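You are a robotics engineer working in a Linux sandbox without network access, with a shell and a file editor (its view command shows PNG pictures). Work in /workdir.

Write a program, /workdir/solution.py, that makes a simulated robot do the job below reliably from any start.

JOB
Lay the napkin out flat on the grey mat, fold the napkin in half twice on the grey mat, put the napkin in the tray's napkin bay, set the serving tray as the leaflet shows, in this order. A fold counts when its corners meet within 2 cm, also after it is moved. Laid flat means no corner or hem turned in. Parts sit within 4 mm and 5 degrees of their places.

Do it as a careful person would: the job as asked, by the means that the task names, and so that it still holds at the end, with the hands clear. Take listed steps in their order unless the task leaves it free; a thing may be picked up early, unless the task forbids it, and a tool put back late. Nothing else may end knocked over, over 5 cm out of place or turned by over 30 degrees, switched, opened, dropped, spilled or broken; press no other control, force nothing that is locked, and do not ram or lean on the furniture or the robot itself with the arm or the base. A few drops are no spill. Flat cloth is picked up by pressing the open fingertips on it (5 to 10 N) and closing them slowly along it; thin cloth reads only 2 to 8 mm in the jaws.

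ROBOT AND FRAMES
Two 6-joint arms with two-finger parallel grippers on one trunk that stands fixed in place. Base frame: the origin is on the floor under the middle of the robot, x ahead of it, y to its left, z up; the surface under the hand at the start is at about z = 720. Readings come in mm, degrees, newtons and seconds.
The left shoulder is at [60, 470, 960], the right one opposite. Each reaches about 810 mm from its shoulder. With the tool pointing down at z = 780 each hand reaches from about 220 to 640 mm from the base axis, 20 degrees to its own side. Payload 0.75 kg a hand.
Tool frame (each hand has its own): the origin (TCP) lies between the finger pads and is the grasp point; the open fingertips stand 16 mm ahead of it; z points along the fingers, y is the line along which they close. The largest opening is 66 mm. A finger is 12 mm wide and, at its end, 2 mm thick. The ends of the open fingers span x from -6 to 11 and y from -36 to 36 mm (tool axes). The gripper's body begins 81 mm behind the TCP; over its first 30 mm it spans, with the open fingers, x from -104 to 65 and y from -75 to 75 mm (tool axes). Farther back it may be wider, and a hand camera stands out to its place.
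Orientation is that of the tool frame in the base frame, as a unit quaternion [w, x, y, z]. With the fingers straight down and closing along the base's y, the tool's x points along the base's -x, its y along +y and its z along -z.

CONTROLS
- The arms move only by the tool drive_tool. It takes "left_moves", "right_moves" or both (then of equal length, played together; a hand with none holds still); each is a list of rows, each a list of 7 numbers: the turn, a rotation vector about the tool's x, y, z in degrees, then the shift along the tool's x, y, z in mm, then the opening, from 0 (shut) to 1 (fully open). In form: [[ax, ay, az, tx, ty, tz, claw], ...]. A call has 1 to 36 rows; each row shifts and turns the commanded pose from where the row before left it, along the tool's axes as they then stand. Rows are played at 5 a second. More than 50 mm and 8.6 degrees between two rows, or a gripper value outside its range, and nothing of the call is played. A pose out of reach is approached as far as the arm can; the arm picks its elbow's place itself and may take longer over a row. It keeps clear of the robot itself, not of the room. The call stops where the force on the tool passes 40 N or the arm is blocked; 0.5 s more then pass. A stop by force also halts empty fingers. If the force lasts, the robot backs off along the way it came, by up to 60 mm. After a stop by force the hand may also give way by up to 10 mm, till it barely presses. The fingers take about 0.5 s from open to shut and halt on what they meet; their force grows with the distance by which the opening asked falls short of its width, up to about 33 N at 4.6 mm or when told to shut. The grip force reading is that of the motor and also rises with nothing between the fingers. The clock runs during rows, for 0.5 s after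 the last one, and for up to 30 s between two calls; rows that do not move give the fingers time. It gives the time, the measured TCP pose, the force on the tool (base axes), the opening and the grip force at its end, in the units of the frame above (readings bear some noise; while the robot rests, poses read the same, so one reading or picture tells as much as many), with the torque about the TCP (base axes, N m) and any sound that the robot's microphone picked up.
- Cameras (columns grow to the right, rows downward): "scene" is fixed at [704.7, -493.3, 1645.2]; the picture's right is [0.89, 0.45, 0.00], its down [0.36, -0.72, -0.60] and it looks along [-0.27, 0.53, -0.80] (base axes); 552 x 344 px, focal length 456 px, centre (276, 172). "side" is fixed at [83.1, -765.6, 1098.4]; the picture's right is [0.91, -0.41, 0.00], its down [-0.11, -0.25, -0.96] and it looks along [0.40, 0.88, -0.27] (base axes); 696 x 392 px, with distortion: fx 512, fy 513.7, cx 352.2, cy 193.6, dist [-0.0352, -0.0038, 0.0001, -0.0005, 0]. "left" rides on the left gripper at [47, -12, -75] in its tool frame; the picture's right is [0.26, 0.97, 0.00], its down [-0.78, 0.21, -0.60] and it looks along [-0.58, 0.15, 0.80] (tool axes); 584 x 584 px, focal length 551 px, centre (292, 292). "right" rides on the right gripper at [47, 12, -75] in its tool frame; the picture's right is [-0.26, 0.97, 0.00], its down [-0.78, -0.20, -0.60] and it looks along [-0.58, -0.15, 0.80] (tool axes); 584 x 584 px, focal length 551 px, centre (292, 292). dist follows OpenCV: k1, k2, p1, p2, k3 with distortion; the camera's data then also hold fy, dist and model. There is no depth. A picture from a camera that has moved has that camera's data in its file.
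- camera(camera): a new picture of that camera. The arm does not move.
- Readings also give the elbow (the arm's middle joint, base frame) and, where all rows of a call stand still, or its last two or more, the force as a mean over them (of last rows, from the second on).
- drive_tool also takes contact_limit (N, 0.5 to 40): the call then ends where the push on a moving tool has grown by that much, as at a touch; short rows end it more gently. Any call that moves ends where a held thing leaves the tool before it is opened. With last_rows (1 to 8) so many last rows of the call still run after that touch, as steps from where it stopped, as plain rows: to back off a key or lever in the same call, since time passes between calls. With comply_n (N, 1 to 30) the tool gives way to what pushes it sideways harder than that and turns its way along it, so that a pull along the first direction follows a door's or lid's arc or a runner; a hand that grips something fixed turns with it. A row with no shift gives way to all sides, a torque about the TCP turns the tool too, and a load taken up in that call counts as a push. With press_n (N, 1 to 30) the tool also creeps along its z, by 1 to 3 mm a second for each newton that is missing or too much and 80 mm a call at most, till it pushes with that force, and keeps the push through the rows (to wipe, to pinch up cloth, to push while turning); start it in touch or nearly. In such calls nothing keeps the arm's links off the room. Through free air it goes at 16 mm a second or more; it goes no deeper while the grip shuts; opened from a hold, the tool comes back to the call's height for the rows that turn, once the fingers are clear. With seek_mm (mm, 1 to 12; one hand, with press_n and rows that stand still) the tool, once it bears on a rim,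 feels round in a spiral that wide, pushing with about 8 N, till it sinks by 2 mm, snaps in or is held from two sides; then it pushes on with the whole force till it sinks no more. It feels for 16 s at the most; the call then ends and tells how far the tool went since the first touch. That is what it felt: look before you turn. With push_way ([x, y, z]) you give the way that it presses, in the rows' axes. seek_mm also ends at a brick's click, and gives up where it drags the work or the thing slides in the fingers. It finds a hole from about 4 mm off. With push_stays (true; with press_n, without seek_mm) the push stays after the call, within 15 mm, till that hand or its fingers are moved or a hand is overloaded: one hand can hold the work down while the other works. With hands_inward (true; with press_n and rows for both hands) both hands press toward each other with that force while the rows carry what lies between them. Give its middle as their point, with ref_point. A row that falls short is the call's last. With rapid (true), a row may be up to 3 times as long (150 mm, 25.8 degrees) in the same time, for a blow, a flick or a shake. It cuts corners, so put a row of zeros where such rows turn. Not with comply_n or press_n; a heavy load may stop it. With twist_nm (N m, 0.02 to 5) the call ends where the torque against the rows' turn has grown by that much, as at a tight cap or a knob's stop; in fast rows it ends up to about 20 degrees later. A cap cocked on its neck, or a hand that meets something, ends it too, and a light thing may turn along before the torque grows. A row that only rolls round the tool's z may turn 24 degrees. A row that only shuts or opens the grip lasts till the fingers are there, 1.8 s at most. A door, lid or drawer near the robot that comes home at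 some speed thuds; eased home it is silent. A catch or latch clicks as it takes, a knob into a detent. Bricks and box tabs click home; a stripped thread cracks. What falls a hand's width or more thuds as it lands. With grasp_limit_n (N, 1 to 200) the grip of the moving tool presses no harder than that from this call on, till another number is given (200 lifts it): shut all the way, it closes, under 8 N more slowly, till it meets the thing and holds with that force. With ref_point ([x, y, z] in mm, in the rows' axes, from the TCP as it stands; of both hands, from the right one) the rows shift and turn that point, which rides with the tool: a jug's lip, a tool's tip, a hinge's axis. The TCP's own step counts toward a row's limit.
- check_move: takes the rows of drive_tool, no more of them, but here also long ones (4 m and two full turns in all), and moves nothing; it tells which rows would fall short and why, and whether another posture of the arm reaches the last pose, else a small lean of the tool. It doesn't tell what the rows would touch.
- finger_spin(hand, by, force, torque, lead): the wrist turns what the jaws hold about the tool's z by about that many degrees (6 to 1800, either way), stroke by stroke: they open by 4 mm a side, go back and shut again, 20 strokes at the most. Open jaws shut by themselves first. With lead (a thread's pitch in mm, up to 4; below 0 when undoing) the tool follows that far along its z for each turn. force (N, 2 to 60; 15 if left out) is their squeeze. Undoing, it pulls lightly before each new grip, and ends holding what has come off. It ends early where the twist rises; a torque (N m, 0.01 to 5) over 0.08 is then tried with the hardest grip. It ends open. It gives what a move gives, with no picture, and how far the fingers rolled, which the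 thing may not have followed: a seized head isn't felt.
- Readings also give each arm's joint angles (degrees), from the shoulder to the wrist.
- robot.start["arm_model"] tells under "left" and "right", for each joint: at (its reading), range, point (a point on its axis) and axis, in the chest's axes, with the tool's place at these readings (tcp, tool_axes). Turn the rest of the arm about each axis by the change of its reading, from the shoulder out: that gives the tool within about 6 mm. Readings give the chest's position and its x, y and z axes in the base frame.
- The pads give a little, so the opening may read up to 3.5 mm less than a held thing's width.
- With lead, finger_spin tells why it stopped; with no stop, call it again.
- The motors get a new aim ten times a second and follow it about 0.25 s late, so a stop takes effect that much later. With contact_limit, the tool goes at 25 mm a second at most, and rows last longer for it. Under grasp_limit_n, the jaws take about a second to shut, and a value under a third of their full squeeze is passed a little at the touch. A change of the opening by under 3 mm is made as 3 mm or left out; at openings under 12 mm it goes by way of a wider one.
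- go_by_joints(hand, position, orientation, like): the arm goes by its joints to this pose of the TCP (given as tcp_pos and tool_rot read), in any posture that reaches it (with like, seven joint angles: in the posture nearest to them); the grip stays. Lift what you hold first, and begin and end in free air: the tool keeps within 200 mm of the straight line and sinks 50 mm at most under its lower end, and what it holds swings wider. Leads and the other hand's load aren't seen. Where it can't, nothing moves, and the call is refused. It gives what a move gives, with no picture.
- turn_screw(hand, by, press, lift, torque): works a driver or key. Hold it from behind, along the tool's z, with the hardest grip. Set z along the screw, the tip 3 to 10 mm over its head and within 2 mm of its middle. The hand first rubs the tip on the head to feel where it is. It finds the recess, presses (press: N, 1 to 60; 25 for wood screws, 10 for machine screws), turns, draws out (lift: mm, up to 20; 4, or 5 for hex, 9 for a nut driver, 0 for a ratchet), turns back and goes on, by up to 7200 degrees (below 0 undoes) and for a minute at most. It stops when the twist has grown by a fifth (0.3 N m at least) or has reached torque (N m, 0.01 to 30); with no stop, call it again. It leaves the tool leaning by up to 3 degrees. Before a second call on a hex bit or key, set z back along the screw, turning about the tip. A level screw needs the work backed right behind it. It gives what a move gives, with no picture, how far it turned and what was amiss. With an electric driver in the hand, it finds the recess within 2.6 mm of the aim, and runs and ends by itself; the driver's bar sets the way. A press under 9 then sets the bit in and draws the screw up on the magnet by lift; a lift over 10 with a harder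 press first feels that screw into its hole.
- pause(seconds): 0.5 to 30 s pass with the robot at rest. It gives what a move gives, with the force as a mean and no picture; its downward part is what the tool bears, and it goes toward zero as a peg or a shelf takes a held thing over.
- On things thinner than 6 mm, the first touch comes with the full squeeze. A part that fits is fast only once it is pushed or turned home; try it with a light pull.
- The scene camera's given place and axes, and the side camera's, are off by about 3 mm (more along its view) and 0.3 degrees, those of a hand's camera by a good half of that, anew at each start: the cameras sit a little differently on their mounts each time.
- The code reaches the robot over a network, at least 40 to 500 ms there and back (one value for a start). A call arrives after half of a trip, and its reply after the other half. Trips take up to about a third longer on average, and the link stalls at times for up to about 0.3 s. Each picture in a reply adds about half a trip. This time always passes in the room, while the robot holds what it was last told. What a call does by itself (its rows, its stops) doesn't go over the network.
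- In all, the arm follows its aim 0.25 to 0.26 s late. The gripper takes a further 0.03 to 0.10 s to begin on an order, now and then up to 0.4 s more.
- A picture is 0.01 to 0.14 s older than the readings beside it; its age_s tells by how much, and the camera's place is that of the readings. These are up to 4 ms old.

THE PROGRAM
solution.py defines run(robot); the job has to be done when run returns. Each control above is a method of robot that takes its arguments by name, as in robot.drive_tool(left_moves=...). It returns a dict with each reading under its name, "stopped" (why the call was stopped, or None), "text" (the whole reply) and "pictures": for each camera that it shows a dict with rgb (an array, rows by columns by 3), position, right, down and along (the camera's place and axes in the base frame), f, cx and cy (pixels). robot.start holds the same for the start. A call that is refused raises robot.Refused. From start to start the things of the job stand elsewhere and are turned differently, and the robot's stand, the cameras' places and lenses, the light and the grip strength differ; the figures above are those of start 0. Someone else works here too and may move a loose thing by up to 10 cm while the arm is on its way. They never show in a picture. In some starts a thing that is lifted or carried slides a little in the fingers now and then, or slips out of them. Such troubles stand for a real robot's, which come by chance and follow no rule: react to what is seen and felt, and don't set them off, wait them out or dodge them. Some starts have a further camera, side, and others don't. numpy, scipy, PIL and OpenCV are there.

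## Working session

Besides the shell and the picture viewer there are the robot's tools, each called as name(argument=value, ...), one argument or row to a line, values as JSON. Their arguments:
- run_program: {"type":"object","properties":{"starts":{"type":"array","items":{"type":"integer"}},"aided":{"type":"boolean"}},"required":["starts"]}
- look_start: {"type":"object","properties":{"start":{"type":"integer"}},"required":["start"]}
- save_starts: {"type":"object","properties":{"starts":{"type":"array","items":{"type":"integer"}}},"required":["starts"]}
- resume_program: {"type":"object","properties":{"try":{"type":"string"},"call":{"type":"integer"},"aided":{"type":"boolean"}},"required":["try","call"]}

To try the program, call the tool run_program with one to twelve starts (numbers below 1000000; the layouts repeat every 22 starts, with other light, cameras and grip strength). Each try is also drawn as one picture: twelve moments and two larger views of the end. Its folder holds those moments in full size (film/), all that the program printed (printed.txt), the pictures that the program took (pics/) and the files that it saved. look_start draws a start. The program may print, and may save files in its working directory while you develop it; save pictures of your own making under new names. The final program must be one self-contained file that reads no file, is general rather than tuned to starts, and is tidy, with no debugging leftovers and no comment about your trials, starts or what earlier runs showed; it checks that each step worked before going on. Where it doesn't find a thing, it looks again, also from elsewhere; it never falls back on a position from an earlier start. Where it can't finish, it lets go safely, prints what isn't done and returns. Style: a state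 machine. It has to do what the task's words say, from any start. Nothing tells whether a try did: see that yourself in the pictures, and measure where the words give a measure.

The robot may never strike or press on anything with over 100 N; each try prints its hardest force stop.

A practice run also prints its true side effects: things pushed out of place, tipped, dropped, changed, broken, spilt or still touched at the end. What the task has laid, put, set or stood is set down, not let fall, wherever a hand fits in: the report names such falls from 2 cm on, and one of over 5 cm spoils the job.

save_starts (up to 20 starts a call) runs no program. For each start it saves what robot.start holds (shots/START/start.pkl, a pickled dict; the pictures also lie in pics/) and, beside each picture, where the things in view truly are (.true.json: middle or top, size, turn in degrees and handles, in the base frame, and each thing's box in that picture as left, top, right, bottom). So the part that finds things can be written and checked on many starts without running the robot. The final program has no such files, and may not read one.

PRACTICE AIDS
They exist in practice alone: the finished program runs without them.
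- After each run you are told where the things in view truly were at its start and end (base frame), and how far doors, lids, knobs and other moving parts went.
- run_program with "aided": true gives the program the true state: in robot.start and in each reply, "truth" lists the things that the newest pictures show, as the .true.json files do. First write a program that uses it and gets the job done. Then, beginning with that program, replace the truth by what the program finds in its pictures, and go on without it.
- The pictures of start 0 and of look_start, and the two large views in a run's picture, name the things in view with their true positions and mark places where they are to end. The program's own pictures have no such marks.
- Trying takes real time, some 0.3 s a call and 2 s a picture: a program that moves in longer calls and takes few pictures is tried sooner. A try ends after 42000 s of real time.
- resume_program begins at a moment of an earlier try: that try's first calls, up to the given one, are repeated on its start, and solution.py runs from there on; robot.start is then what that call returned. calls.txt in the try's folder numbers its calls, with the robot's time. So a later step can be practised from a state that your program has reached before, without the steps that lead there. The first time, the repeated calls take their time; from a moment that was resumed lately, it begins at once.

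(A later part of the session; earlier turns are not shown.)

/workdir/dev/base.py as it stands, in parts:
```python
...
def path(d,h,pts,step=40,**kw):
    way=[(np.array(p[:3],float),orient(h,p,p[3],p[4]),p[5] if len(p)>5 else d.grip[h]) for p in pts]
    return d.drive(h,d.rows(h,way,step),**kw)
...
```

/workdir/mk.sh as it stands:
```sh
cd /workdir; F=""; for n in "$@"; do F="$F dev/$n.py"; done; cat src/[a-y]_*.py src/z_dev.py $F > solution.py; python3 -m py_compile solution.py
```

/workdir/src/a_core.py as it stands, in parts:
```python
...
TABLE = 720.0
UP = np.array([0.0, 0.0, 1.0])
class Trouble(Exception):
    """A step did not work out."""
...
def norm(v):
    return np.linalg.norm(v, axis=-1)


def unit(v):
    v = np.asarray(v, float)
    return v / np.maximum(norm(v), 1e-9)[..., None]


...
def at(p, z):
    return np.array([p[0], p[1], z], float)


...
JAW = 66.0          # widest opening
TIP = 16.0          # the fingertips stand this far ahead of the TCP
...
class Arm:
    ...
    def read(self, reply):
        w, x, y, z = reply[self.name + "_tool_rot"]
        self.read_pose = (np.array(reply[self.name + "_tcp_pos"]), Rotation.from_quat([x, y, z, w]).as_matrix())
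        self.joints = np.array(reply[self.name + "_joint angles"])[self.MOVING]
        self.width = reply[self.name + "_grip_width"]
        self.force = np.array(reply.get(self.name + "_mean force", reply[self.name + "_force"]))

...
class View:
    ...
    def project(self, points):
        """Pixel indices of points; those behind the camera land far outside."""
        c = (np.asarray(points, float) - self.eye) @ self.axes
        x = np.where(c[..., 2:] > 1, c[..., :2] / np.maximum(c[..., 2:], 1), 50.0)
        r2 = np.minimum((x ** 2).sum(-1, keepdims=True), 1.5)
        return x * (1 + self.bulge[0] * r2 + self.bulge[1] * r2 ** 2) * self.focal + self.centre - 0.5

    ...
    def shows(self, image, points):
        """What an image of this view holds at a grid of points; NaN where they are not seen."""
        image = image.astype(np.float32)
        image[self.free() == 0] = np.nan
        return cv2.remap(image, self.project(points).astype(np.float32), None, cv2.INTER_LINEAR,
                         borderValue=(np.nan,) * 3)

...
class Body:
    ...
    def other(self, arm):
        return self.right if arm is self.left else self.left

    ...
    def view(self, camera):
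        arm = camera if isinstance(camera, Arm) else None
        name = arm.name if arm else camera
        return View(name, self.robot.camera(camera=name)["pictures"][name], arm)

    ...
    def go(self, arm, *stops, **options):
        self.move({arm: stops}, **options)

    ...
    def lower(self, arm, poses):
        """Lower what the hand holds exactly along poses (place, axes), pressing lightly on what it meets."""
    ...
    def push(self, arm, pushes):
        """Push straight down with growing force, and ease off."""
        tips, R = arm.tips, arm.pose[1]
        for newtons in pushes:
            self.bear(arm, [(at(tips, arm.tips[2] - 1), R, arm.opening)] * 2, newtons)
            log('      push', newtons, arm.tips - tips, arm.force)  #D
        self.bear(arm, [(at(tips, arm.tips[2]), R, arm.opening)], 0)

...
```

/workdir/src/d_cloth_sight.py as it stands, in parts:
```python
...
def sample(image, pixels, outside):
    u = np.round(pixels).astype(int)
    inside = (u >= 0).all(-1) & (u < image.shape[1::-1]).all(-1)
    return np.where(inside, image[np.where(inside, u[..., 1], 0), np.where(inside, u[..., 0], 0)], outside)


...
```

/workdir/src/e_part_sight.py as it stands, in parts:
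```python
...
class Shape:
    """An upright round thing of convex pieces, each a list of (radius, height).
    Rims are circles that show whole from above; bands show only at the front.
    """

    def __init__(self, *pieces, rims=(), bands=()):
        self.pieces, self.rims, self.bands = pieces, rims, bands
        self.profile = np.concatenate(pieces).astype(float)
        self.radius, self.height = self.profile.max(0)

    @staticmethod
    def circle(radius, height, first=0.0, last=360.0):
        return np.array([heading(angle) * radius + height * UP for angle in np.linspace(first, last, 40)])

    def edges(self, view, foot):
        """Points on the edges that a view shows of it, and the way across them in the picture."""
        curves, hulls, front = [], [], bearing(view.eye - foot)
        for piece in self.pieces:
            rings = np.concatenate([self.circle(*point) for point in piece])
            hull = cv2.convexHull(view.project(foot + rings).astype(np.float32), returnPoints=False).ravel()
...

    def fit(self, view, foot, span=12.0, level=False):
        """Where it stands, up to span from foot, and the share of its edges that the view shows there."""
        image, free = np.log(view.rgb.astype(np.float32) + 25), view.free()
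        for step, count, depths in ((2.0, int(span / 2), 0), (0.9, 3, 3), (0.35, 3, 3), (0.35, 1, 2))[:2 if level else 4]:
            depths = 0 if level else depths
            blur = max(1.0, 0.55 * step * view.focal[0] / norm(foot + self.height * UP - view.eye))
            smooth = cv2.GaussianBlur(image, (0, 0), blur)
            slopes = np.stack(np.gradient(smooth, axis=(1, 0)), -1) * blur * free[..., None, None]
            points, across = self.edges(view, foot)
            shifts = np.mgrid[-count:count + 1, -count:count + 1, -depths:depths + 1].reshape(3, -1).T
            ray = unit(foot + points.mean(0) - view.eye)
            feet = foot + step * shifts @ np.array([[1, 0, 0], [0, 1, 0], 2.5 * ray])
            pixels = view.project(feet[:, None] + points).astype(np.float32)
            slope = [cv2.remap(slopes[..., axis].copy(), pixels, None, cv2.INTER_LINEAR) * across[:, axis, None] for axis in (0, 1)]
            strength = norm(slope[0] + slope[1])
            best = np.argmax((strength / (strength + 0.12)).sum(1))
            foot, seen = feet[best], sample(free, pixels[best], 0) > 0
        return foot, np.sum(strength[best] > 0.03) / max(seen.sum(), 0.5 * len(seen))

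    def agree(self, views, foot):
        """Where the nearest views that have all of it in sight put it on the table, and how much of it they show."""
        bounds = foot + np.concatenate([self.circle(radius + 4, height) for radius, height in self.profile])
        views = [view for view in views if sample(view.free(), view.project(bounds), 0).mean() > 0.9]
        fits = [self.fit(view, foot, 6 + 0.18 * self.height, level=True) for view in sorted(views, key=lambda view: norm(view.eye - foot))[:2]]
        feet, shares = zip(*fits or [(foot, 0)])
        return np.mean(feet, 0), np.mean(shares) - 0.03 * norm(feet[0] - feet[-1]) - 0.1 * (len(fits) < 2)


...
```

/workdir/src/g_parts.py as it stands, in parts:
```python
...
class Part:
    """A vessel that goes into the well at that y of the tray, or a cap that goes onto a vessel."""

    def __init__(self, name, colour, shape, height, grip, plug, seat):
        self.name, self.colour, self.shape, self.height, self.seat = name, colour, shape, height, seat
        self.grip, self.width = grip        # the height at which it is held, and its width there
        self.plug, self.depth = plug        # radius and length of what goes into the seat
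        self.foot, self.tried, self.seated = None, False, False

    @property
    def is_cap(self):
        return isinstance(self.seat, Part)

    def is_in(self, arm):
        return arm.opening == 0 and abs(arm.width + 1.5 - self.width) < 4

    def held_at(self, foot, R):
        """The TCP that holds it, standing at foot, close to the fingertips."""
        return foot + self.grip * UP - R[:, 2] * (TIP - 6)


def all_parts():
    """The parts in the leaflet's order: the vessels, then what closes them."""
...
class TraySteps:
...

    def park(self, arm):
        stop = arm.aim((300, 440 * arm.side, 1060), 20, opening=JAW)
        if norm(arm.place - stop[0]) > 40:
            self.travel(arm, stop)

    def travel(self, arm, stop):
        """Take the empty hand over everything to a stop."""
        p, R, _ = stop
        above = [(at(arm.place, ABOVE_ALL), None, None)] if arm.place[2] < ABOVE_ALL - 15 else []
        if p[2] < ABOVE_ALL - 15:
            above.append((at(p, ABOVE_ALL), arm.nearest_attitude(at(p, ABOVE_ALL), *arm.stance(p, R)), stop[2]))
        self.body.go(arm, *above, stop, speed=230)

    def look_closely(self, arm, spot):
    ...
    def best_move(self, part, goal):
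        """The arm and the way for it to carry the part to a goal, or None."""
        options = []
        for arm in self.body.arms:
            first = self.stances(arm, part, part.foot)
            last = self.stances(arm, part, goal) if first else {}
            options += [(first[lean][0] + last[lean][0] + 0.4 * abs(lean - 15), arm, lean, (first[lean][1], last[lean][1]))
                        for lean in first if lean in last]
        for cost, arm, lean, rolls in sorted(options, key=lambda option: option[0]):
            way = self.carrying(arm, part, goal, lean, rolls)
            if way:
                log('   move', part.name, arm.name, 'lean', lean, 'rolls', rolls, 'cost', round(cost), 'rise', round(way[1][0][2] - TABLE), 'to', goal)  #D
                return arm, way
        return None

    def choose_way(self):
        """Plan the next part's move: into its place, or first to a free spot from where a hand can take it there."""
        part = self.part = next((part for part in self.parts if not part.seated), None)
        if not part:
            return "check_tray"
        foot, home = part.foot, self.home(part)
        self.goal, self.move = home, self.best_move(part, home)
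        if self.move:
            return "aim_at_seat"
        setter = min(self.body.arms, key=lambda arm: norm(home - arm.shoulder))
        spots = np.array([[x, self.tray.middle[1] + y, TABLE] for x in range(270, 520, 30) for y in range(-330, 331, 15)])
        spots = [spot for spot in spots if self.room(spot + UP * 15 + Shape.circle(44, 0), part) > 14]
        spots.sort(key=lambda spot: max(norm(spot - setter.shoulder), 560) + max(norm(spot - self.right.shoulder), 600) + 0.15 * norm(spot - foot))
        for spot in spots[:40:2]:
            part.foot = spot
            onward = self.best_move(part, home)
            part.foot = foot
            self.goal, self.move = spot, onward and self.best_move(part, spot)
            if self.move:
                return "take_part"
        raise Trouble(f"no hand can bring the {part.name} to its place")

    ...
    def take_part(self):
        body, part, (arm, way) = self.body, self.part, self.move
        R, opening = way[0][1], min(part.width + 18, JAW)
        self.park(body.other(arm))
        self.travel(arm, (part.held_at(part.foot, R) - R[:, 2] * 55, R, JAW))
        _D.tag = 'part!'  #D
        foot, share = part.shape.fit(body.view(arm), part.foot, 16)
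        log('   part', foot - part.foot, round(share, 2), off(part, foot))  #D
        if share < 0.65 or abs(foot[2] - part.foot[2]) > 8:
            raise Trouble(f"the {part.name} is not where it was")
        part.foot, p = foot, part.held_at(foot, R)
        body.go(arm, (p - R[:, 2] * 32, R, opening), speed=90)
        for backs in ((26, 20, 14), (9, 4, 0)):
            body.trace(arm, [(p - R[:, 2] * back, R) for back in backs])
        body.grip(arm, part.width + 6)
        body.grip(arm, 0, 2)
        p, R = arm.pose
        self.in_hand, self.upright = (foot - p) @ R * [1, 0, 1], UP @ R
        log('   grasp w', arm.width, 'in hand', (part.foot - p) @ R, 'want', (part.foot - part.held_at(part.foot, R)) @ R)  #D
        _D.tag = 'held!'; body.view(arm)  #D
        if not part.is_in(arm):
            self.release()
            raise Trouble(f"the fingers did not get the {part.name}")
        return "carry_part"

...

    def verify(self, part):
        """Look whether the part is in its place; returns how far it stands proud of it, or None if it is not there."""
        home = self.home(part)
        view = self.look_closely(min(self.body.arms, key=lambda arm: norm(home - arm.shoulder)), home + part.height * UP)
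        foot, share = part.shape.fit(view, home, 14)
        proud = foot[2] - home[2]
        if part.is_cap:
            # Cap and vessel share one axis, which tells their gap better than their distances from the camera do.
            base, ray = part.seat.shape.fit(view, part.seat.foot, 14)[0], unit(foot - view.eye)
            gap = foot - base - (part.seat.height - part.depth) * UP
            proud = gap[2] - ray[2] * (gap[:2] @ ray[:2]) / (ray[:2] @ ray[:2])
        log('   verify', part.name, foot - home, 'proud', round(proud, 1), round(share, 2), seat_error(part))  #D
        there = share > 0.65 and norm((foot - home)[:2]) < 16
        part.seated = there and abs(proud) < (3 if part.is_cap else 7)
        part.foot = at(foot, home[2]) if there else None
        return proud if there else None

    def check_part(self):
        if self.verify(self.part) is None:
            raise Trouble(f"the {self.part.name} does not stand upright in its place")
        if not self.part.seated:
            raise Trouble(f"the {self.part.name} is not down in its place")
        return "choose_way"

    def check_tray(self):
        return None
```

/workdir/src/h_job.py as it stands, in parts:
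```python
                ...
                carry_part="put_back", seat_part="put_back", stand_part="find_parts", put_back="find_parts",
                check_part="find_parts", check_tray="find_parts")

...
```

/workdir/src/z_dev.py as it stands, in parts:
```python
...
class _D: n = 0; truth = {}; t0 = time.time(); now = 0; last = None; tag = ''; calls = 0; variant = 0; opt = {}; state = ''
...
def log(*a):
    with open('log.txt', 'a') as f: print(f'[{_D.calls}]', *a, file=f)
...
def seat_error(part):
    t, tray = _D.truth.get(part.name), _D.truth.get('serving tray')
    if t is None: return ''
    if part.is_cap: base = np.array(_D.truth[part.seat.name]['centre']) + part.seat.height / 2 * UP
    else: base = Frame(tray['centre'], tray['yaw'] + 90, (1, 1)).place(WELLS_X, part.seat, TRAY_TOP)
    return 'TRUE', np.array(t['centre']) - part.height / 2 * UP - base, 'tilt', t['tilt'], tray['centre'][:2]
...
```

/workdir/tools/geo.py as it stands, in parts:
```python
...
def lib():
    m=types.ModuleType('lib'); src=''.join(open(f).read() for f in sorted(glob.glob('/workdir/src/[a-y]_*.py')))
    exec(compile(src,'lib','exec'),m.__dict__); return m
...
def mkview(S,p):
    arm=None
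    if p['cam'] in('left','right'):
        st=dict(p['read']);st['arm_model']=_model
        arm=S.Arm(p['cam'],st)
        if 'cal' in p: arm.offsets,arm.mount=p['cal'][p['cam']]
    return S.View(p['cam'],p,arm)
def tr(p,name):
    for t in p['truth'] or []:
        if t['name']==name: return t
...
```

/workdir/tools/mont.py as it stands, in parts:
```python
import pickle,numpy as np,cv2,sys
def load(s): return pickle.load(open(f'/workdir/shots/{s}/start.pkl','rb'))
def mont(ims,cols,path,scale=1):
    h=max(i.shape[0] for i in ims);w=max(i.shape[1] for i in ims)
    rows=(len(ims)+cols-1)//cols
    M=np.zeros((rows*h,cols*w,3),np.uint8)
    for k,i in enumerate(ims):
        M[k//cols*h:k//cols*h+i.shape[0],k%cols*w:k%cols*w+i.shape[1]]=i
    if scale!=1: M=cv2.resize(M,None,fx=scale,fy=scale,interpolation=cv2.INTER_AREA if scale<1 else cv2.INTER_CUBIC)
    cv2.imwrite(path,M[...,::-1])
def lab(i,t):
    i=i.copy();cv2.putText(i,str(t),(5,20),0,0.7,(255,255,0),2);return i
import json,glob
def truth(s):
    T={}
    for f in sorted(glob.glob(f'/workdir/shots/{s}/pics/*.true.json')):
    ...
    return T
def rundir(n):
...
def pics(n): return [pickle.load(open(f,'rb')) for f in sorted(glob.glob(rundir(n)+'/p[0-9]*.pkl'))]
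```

View /workdir/view/m.png

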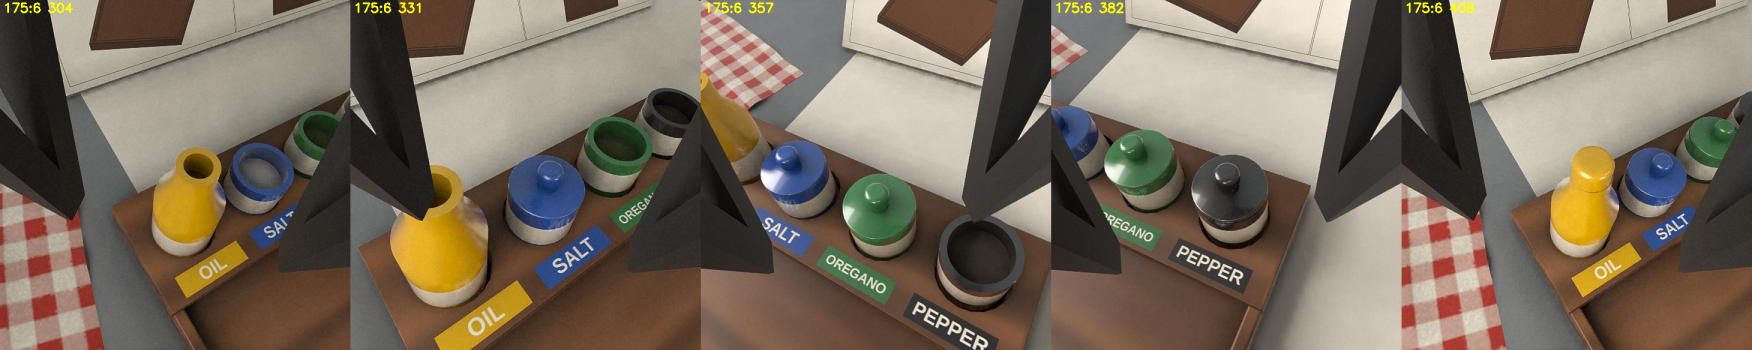

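```bash
cd /workdir; python3 - <<'E'
f='src/e_part_sight.py'; s=open(f).read()
s=s.replace('''    @staticmethod
    def circle(''','''    @property
    def label(self):
        """The piece between its bands."""
        return Shape(self.bands, bands=self.bands)

    @staticmethod
    def circle(''')
open(f,'w').write(s)
f='src/g_parts.py'; s=open(f).read()
s=s.replace("base, ray = part.seat.shape.fit(view, part.seat.foot, 14)[0], unit(foot - view.eye)","base, ray = part.seat.shape.label.fit(view, part.seat.foot + foot - home, 10)[0], unit(foot - view.eye)")
s=s.replace("""                log('   move', part.name, arm.name, 'lean', lean, 'rolls', rolls, 'cost', round(cost), 'rise', round(way[1][0][2] - TABLE), 'to', goal)  #D
""","""                _D.move = ('   move', part.name, arm.name, 'lean', lean, 'rolls', rolls, 'cost', round(cost), 'rise', round(way[1][0][2] - TABLE), 'to', goal)  #D
""").replace("""        R, opening = way[0][1], min(part.width + 18, JAW)
""","""        R, opening = way[0][1], min(part.width + 18, JAW)
        log(*getattr(_D, 'move', ''))  #D
""")
open(f,'w').write(s)
E
cat > tools/vc.py <<'E'
import sys;sys.path.insert(0,'/workdir/tools')
from geo import *
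S=lib(); off=np.array(eval(sys.argv[2]))
for p in pics(sys.argv[1]):
    if p['tag']!='inspect!': continue
    v=mkview(S,p)
    for q in S.all_parts()[4:]:
        t=tr(p,q.name)
        if not t or t['centre'][2]<760 or S.norm(v.project(t['centre'])-292)>60: continue
        f0=np.array(t['centre'])-q.height/2*S.UP+off
        f,sh=q.shape.fit(v,f0,14); h=(q.seat.height-q.depth)*S.UP
        b,bs=q.seat.shape.label.fit(v,f-h,10); ray=S.unit(f-v.eye); gap=f-b-h
        print(p['calls'],q.name,f-f0,round(sh,2),gap,round(bs,2),'proud',round(gap[2]-ray[2]*(gap[:2]@ray[:2])/(ray[:2]@ray[:2]),1))
E
python3 tools/vc.py 175:6 "[11,0,0]"
```

```text
382 black lid [-0.51 -0.2   4.64] 0.99 [-4.48 -3.66 -2.76] 0.86 proud -13.2
408 yellow stopper [ 1.05 -1.14  2.72] 0.94 [ 0.11  0.25 -0.35] 0.9 proud -0.5
420 yellow stopper [ 1.37 -1.11  1.97] 0.93 [ 0.36  0.02 -1.15] 0.92 proud -0.7
454 yellow stopper [ 1.   -1.15  2.7 ] 0.96 [ 0.51 -0.1  -1.61] 0.92 proud -0.9
```

```bash
cd /workdir; python3 - <<'E'
f='src/e_part_sight.py'; s=open(f).read()
a=s.index('    def fit(self'); b=s.index('    def agree(')
s=s[:a]+'''    def best(self, view, feet, step):
        """Of feet about a step apart, the one at which the view shows its edges best, and the share of them that shows."""
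        middle, free = feet.mean(0), view.free()
        blur = max(1.0, 0.55 * step * view.focal[0] / norm(middle + self.height * UP - view.eye))
        smooth = cv2.GaussianBlur(np.log(view.rgb.astype(np.float32) + 25), (0, 0), blur)
        slopes = np.stack(np.gradient(smooth, axis=(1, 0)), -1) * blur * free[..., None, None]
        points, across = self.edges(view, middle)
        pixels = view.project(feet[:, None] + points).astype(np.float32)
        slope = [cv2.remap(slopes[..., axis].copy(), pixels, None, cv2.INTER_LINEAR) * across[:, axis, None] for axis in (0, 1)]
        strength = norm(slope[0] + slope[1])
        best = np.argmax((strength / (strength + 0.12)).sum(1))
        seen = sample(free, pixels[best], 0) > 0
        return feet[best], np.sum(strength[best] > 0.03) / max(seen.sum(), 0.5 * len(seen))

    def fit(self, view, foot, span=12.0, level=False):
        """Where it stands, up to span from foot, and the share of its edges that the view shows there."""
        for step, count, depths in ((2.0, int(span / 2), 0), (0.9, 3, 3), (0.35, 3, 3), (0.35, 1, 2))[:2 if level else 4]:
            depths = 0 if level else depths
            shifts = np.mgrid[-count:count + 1, -count:count + 1, -depths:depths + 1].reshape(3, -1).T
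            ray = unit(foot + self.profile[:, 1].mean() * UP - view.eye)
            foot, share = self.best(view, foot + step * shifts @ np.array([[1, 0, 0], [0, 1, 0], 2.5 * ray]), step)
        return foot, share

'''+s[b:]
open(f,'w').write(s)
f='src/g_parts.py'; s=open(f).read()
a=s.index('            # Cap and vessel share'); b=s.index("        log('   verify'")
s=s[:a]+'''            below = foot - (part.seat.height - part.depth) * UP
            proud = (below - part.seat.shape.label.best(view, below - np.outer(np.arange(-3, 12, 0.5), UP), 0.9)[0])[2]
'''+s[b:]
s=s.replace("part.seated = there and abs(proud) < (3 if part.is_cap else 7)","part.seated = there and proud < (3 if part.is_cap else 7)")
open(f,'w').write(s)
f='tools/vc.py'; s=open(f).read()
s=s[:s.index("        b,bs=")].replace('>60','>130')+'''        b,bs=q.seat.shape.label.best(v,f-h-np.outer(np.arange(-3,12,.5),S.UP),0.9)
        print(p['calls'],q.name,f-f0,round(sh,2),'proud',(f-h-b)[2],round(bs,2))
'''
open(f,'w').write(s)
E
python3 tools/vc.py 175:6 "[11,0,0]"
```

```text
331 blue lid [ 2.08 -1.16  2.54] 1.0 proud 3.0 0.78
357 green lid [1.03 1.45 2.41] 1.0 proud 0.5 0.83
382 black lid [-0.52 -0.2   4.63] 0.99 proud 1.0 0.82
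408 yellow stopper [-0.76  0.58  5.6 ] 0.94 proud -3.0 0.91
420 yellow stopper [ 1.36 -1.1   1.96] 0.94 proud -0.5 0.93
454 yellow stopper [ 0.99 -1.14  2.69] 0.96 proud -0.5 0.94
```

```bash
cd /workdir; python3 - <<'E'
f='src/e_part_sight.py'; s=open(f).read()
s=s.replace('''        """The piece between its bands."""
        return Shape(self.bands, bands=self.bands)''','''        return Shape(bands=self.bands)''')
s=s.replace("self.profile = np.concatenate(pieces).astype(float)","self.profile = np.concatenate(pieces or [bands]).astype(float)")
open(f,'w').write(s)
f='src/g_parts.py'; s=open(f).read()
a=s.index('    def verify(self')
s=s[:a]+'''    def verify(self, part):
        """Look whether the part stands upright at its place, and note if it is down in it."""
        home = self.home(part)
        view = self.look_closely(self.nearest_arm(home), home + part.height * UP)
        foot, share = part.shape.fit(view, home, 14)
        proud = foot[2] - home[2] - 3
        if part.is_cap:
            below = foot - (part.seat.height - part.depth) * UP
            proud = (below - part.seat.shape.label.best(view, below - np.outer(np.arange(-3, 12, 0.5), UP), 0.9)[0])[2]
        log('   verify', part.name, foot - home, 'proud', round(proud, 1), round(share, 2), seat_error(part))  #D
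        there = share > 0.65 and norm((foot - home)[:2]) < 16
        part.seated = there and proud < 3.8
        part.foot = at(foot, home[2] + (0 if part.seated else proud)) if there else None
        return there

    def check_part(self):
        part = self.part
        if self.verify(part) and part.is_cap and not part.seated:
            return "press_cap"
        if not part.seated:
            raise Trouble(f"the {part.name} does not sit in its place")
        return "choose_way"

    def press_cap(self):
        """Press a cap that stands proud down with the shut fingers."""
        body, part, (arm, way) = self.body, self.part, self.move
        R = way[-1][1]
        p = part.foot + part.height * UP - R[:, 2] * (TIP - 2)
        self.park(body.other(arm))
        self.travel(arm, (p + 30 * UP, R, 4))
        body.lower(arm, [(p + rise * UP, R) for rise in (3, 0)])
        body.push(arm, (6, 14, 22, 29))
        body.go(arm, (arm.place + 40 * UP, R, None), speed=100)
        self.verify(part)
        if not part.seated:
            raise Trouble(f"the {part.name} does not go down")
        return "choose_way"

    def check_tray(self):
        """Look once more at every cap, which shows that its vessel is in place too."""
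        for cap in (part for part in self.parts if part.is_cap):
            self.verify(cap)
            if not cap.seated:
                raise Trouble(f"the {cap.name} is no longer in its place")
        for arm in self.body.arms:
            self.park(arm)
        return None
'''
s=s.replace('''    def park(self, arm):''','''    def nearest_arm(self, spot):
        return min(self.body.arms, key=lambda arm: norm(spot - arm.shoulder))

    def park(self, arm):''')
s=s.replace("setter = min(self.body.arms, key=lambda arm: norm(home - arm.shoulder))","setter = self.nearest_arm(home)")
s=s.replace("self.goal, self.move = home, self.best_move(part, home)\n","self.goal, self.move = home, norm((foot - home)[:2]) > 40 and self.best_move(part, home)\n")
open(f,'w').write(s)
f='src/h_job.py'; s=open(f).read()
s=s.replace('check_part="find_parts",','check_part="find_parts", press_cap="find_parts",')
open(f,'w').write(s)
E
python3 tools/vc.py 175:6 "[11,0,0]"; sh mk.sh main x; echo '{"all":{"troubles":4,"real":4000},"queue":[]}' > plan.json
```

```text
331 blue lid [ 2.08 -1.16  2.54] 1.0 proud 3.0 1.0
357 green lid [1.03 1.45 2.41] 1.0 proud 0.5 1.0
382 black lid [-0.52 -0.2   4.63] 0.99 proud 1.5 1.0
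408 yellow stopper [-0.76  0.58  5.6 ] 0.94 proud -3.0 1.0
420 yellow stopper [ 1.36 -1.1   1.96] 0.94 proud -1.0 1.0
454 yellow stopper [ 0.99 -1.14  2.69] 0.96 proud -1.0 1.0
```

```bash
cd /workdir; python3 - <<'E'
f='src/g_parts.py'; s=open(f).read()
s=s.replace("def verify(self, part):","def verify(self, part, leeway=5.2):").replace("there and proud < 3.8","there and proud < leeway").replace("if self.verify(part) and part.is_cap","if self.verify(part, 3.2 if part.is_cap else 5) and part.is_cap")
open(f,'w').write(s)
E
sh mk.sh main x
```

```text
(no output)
```

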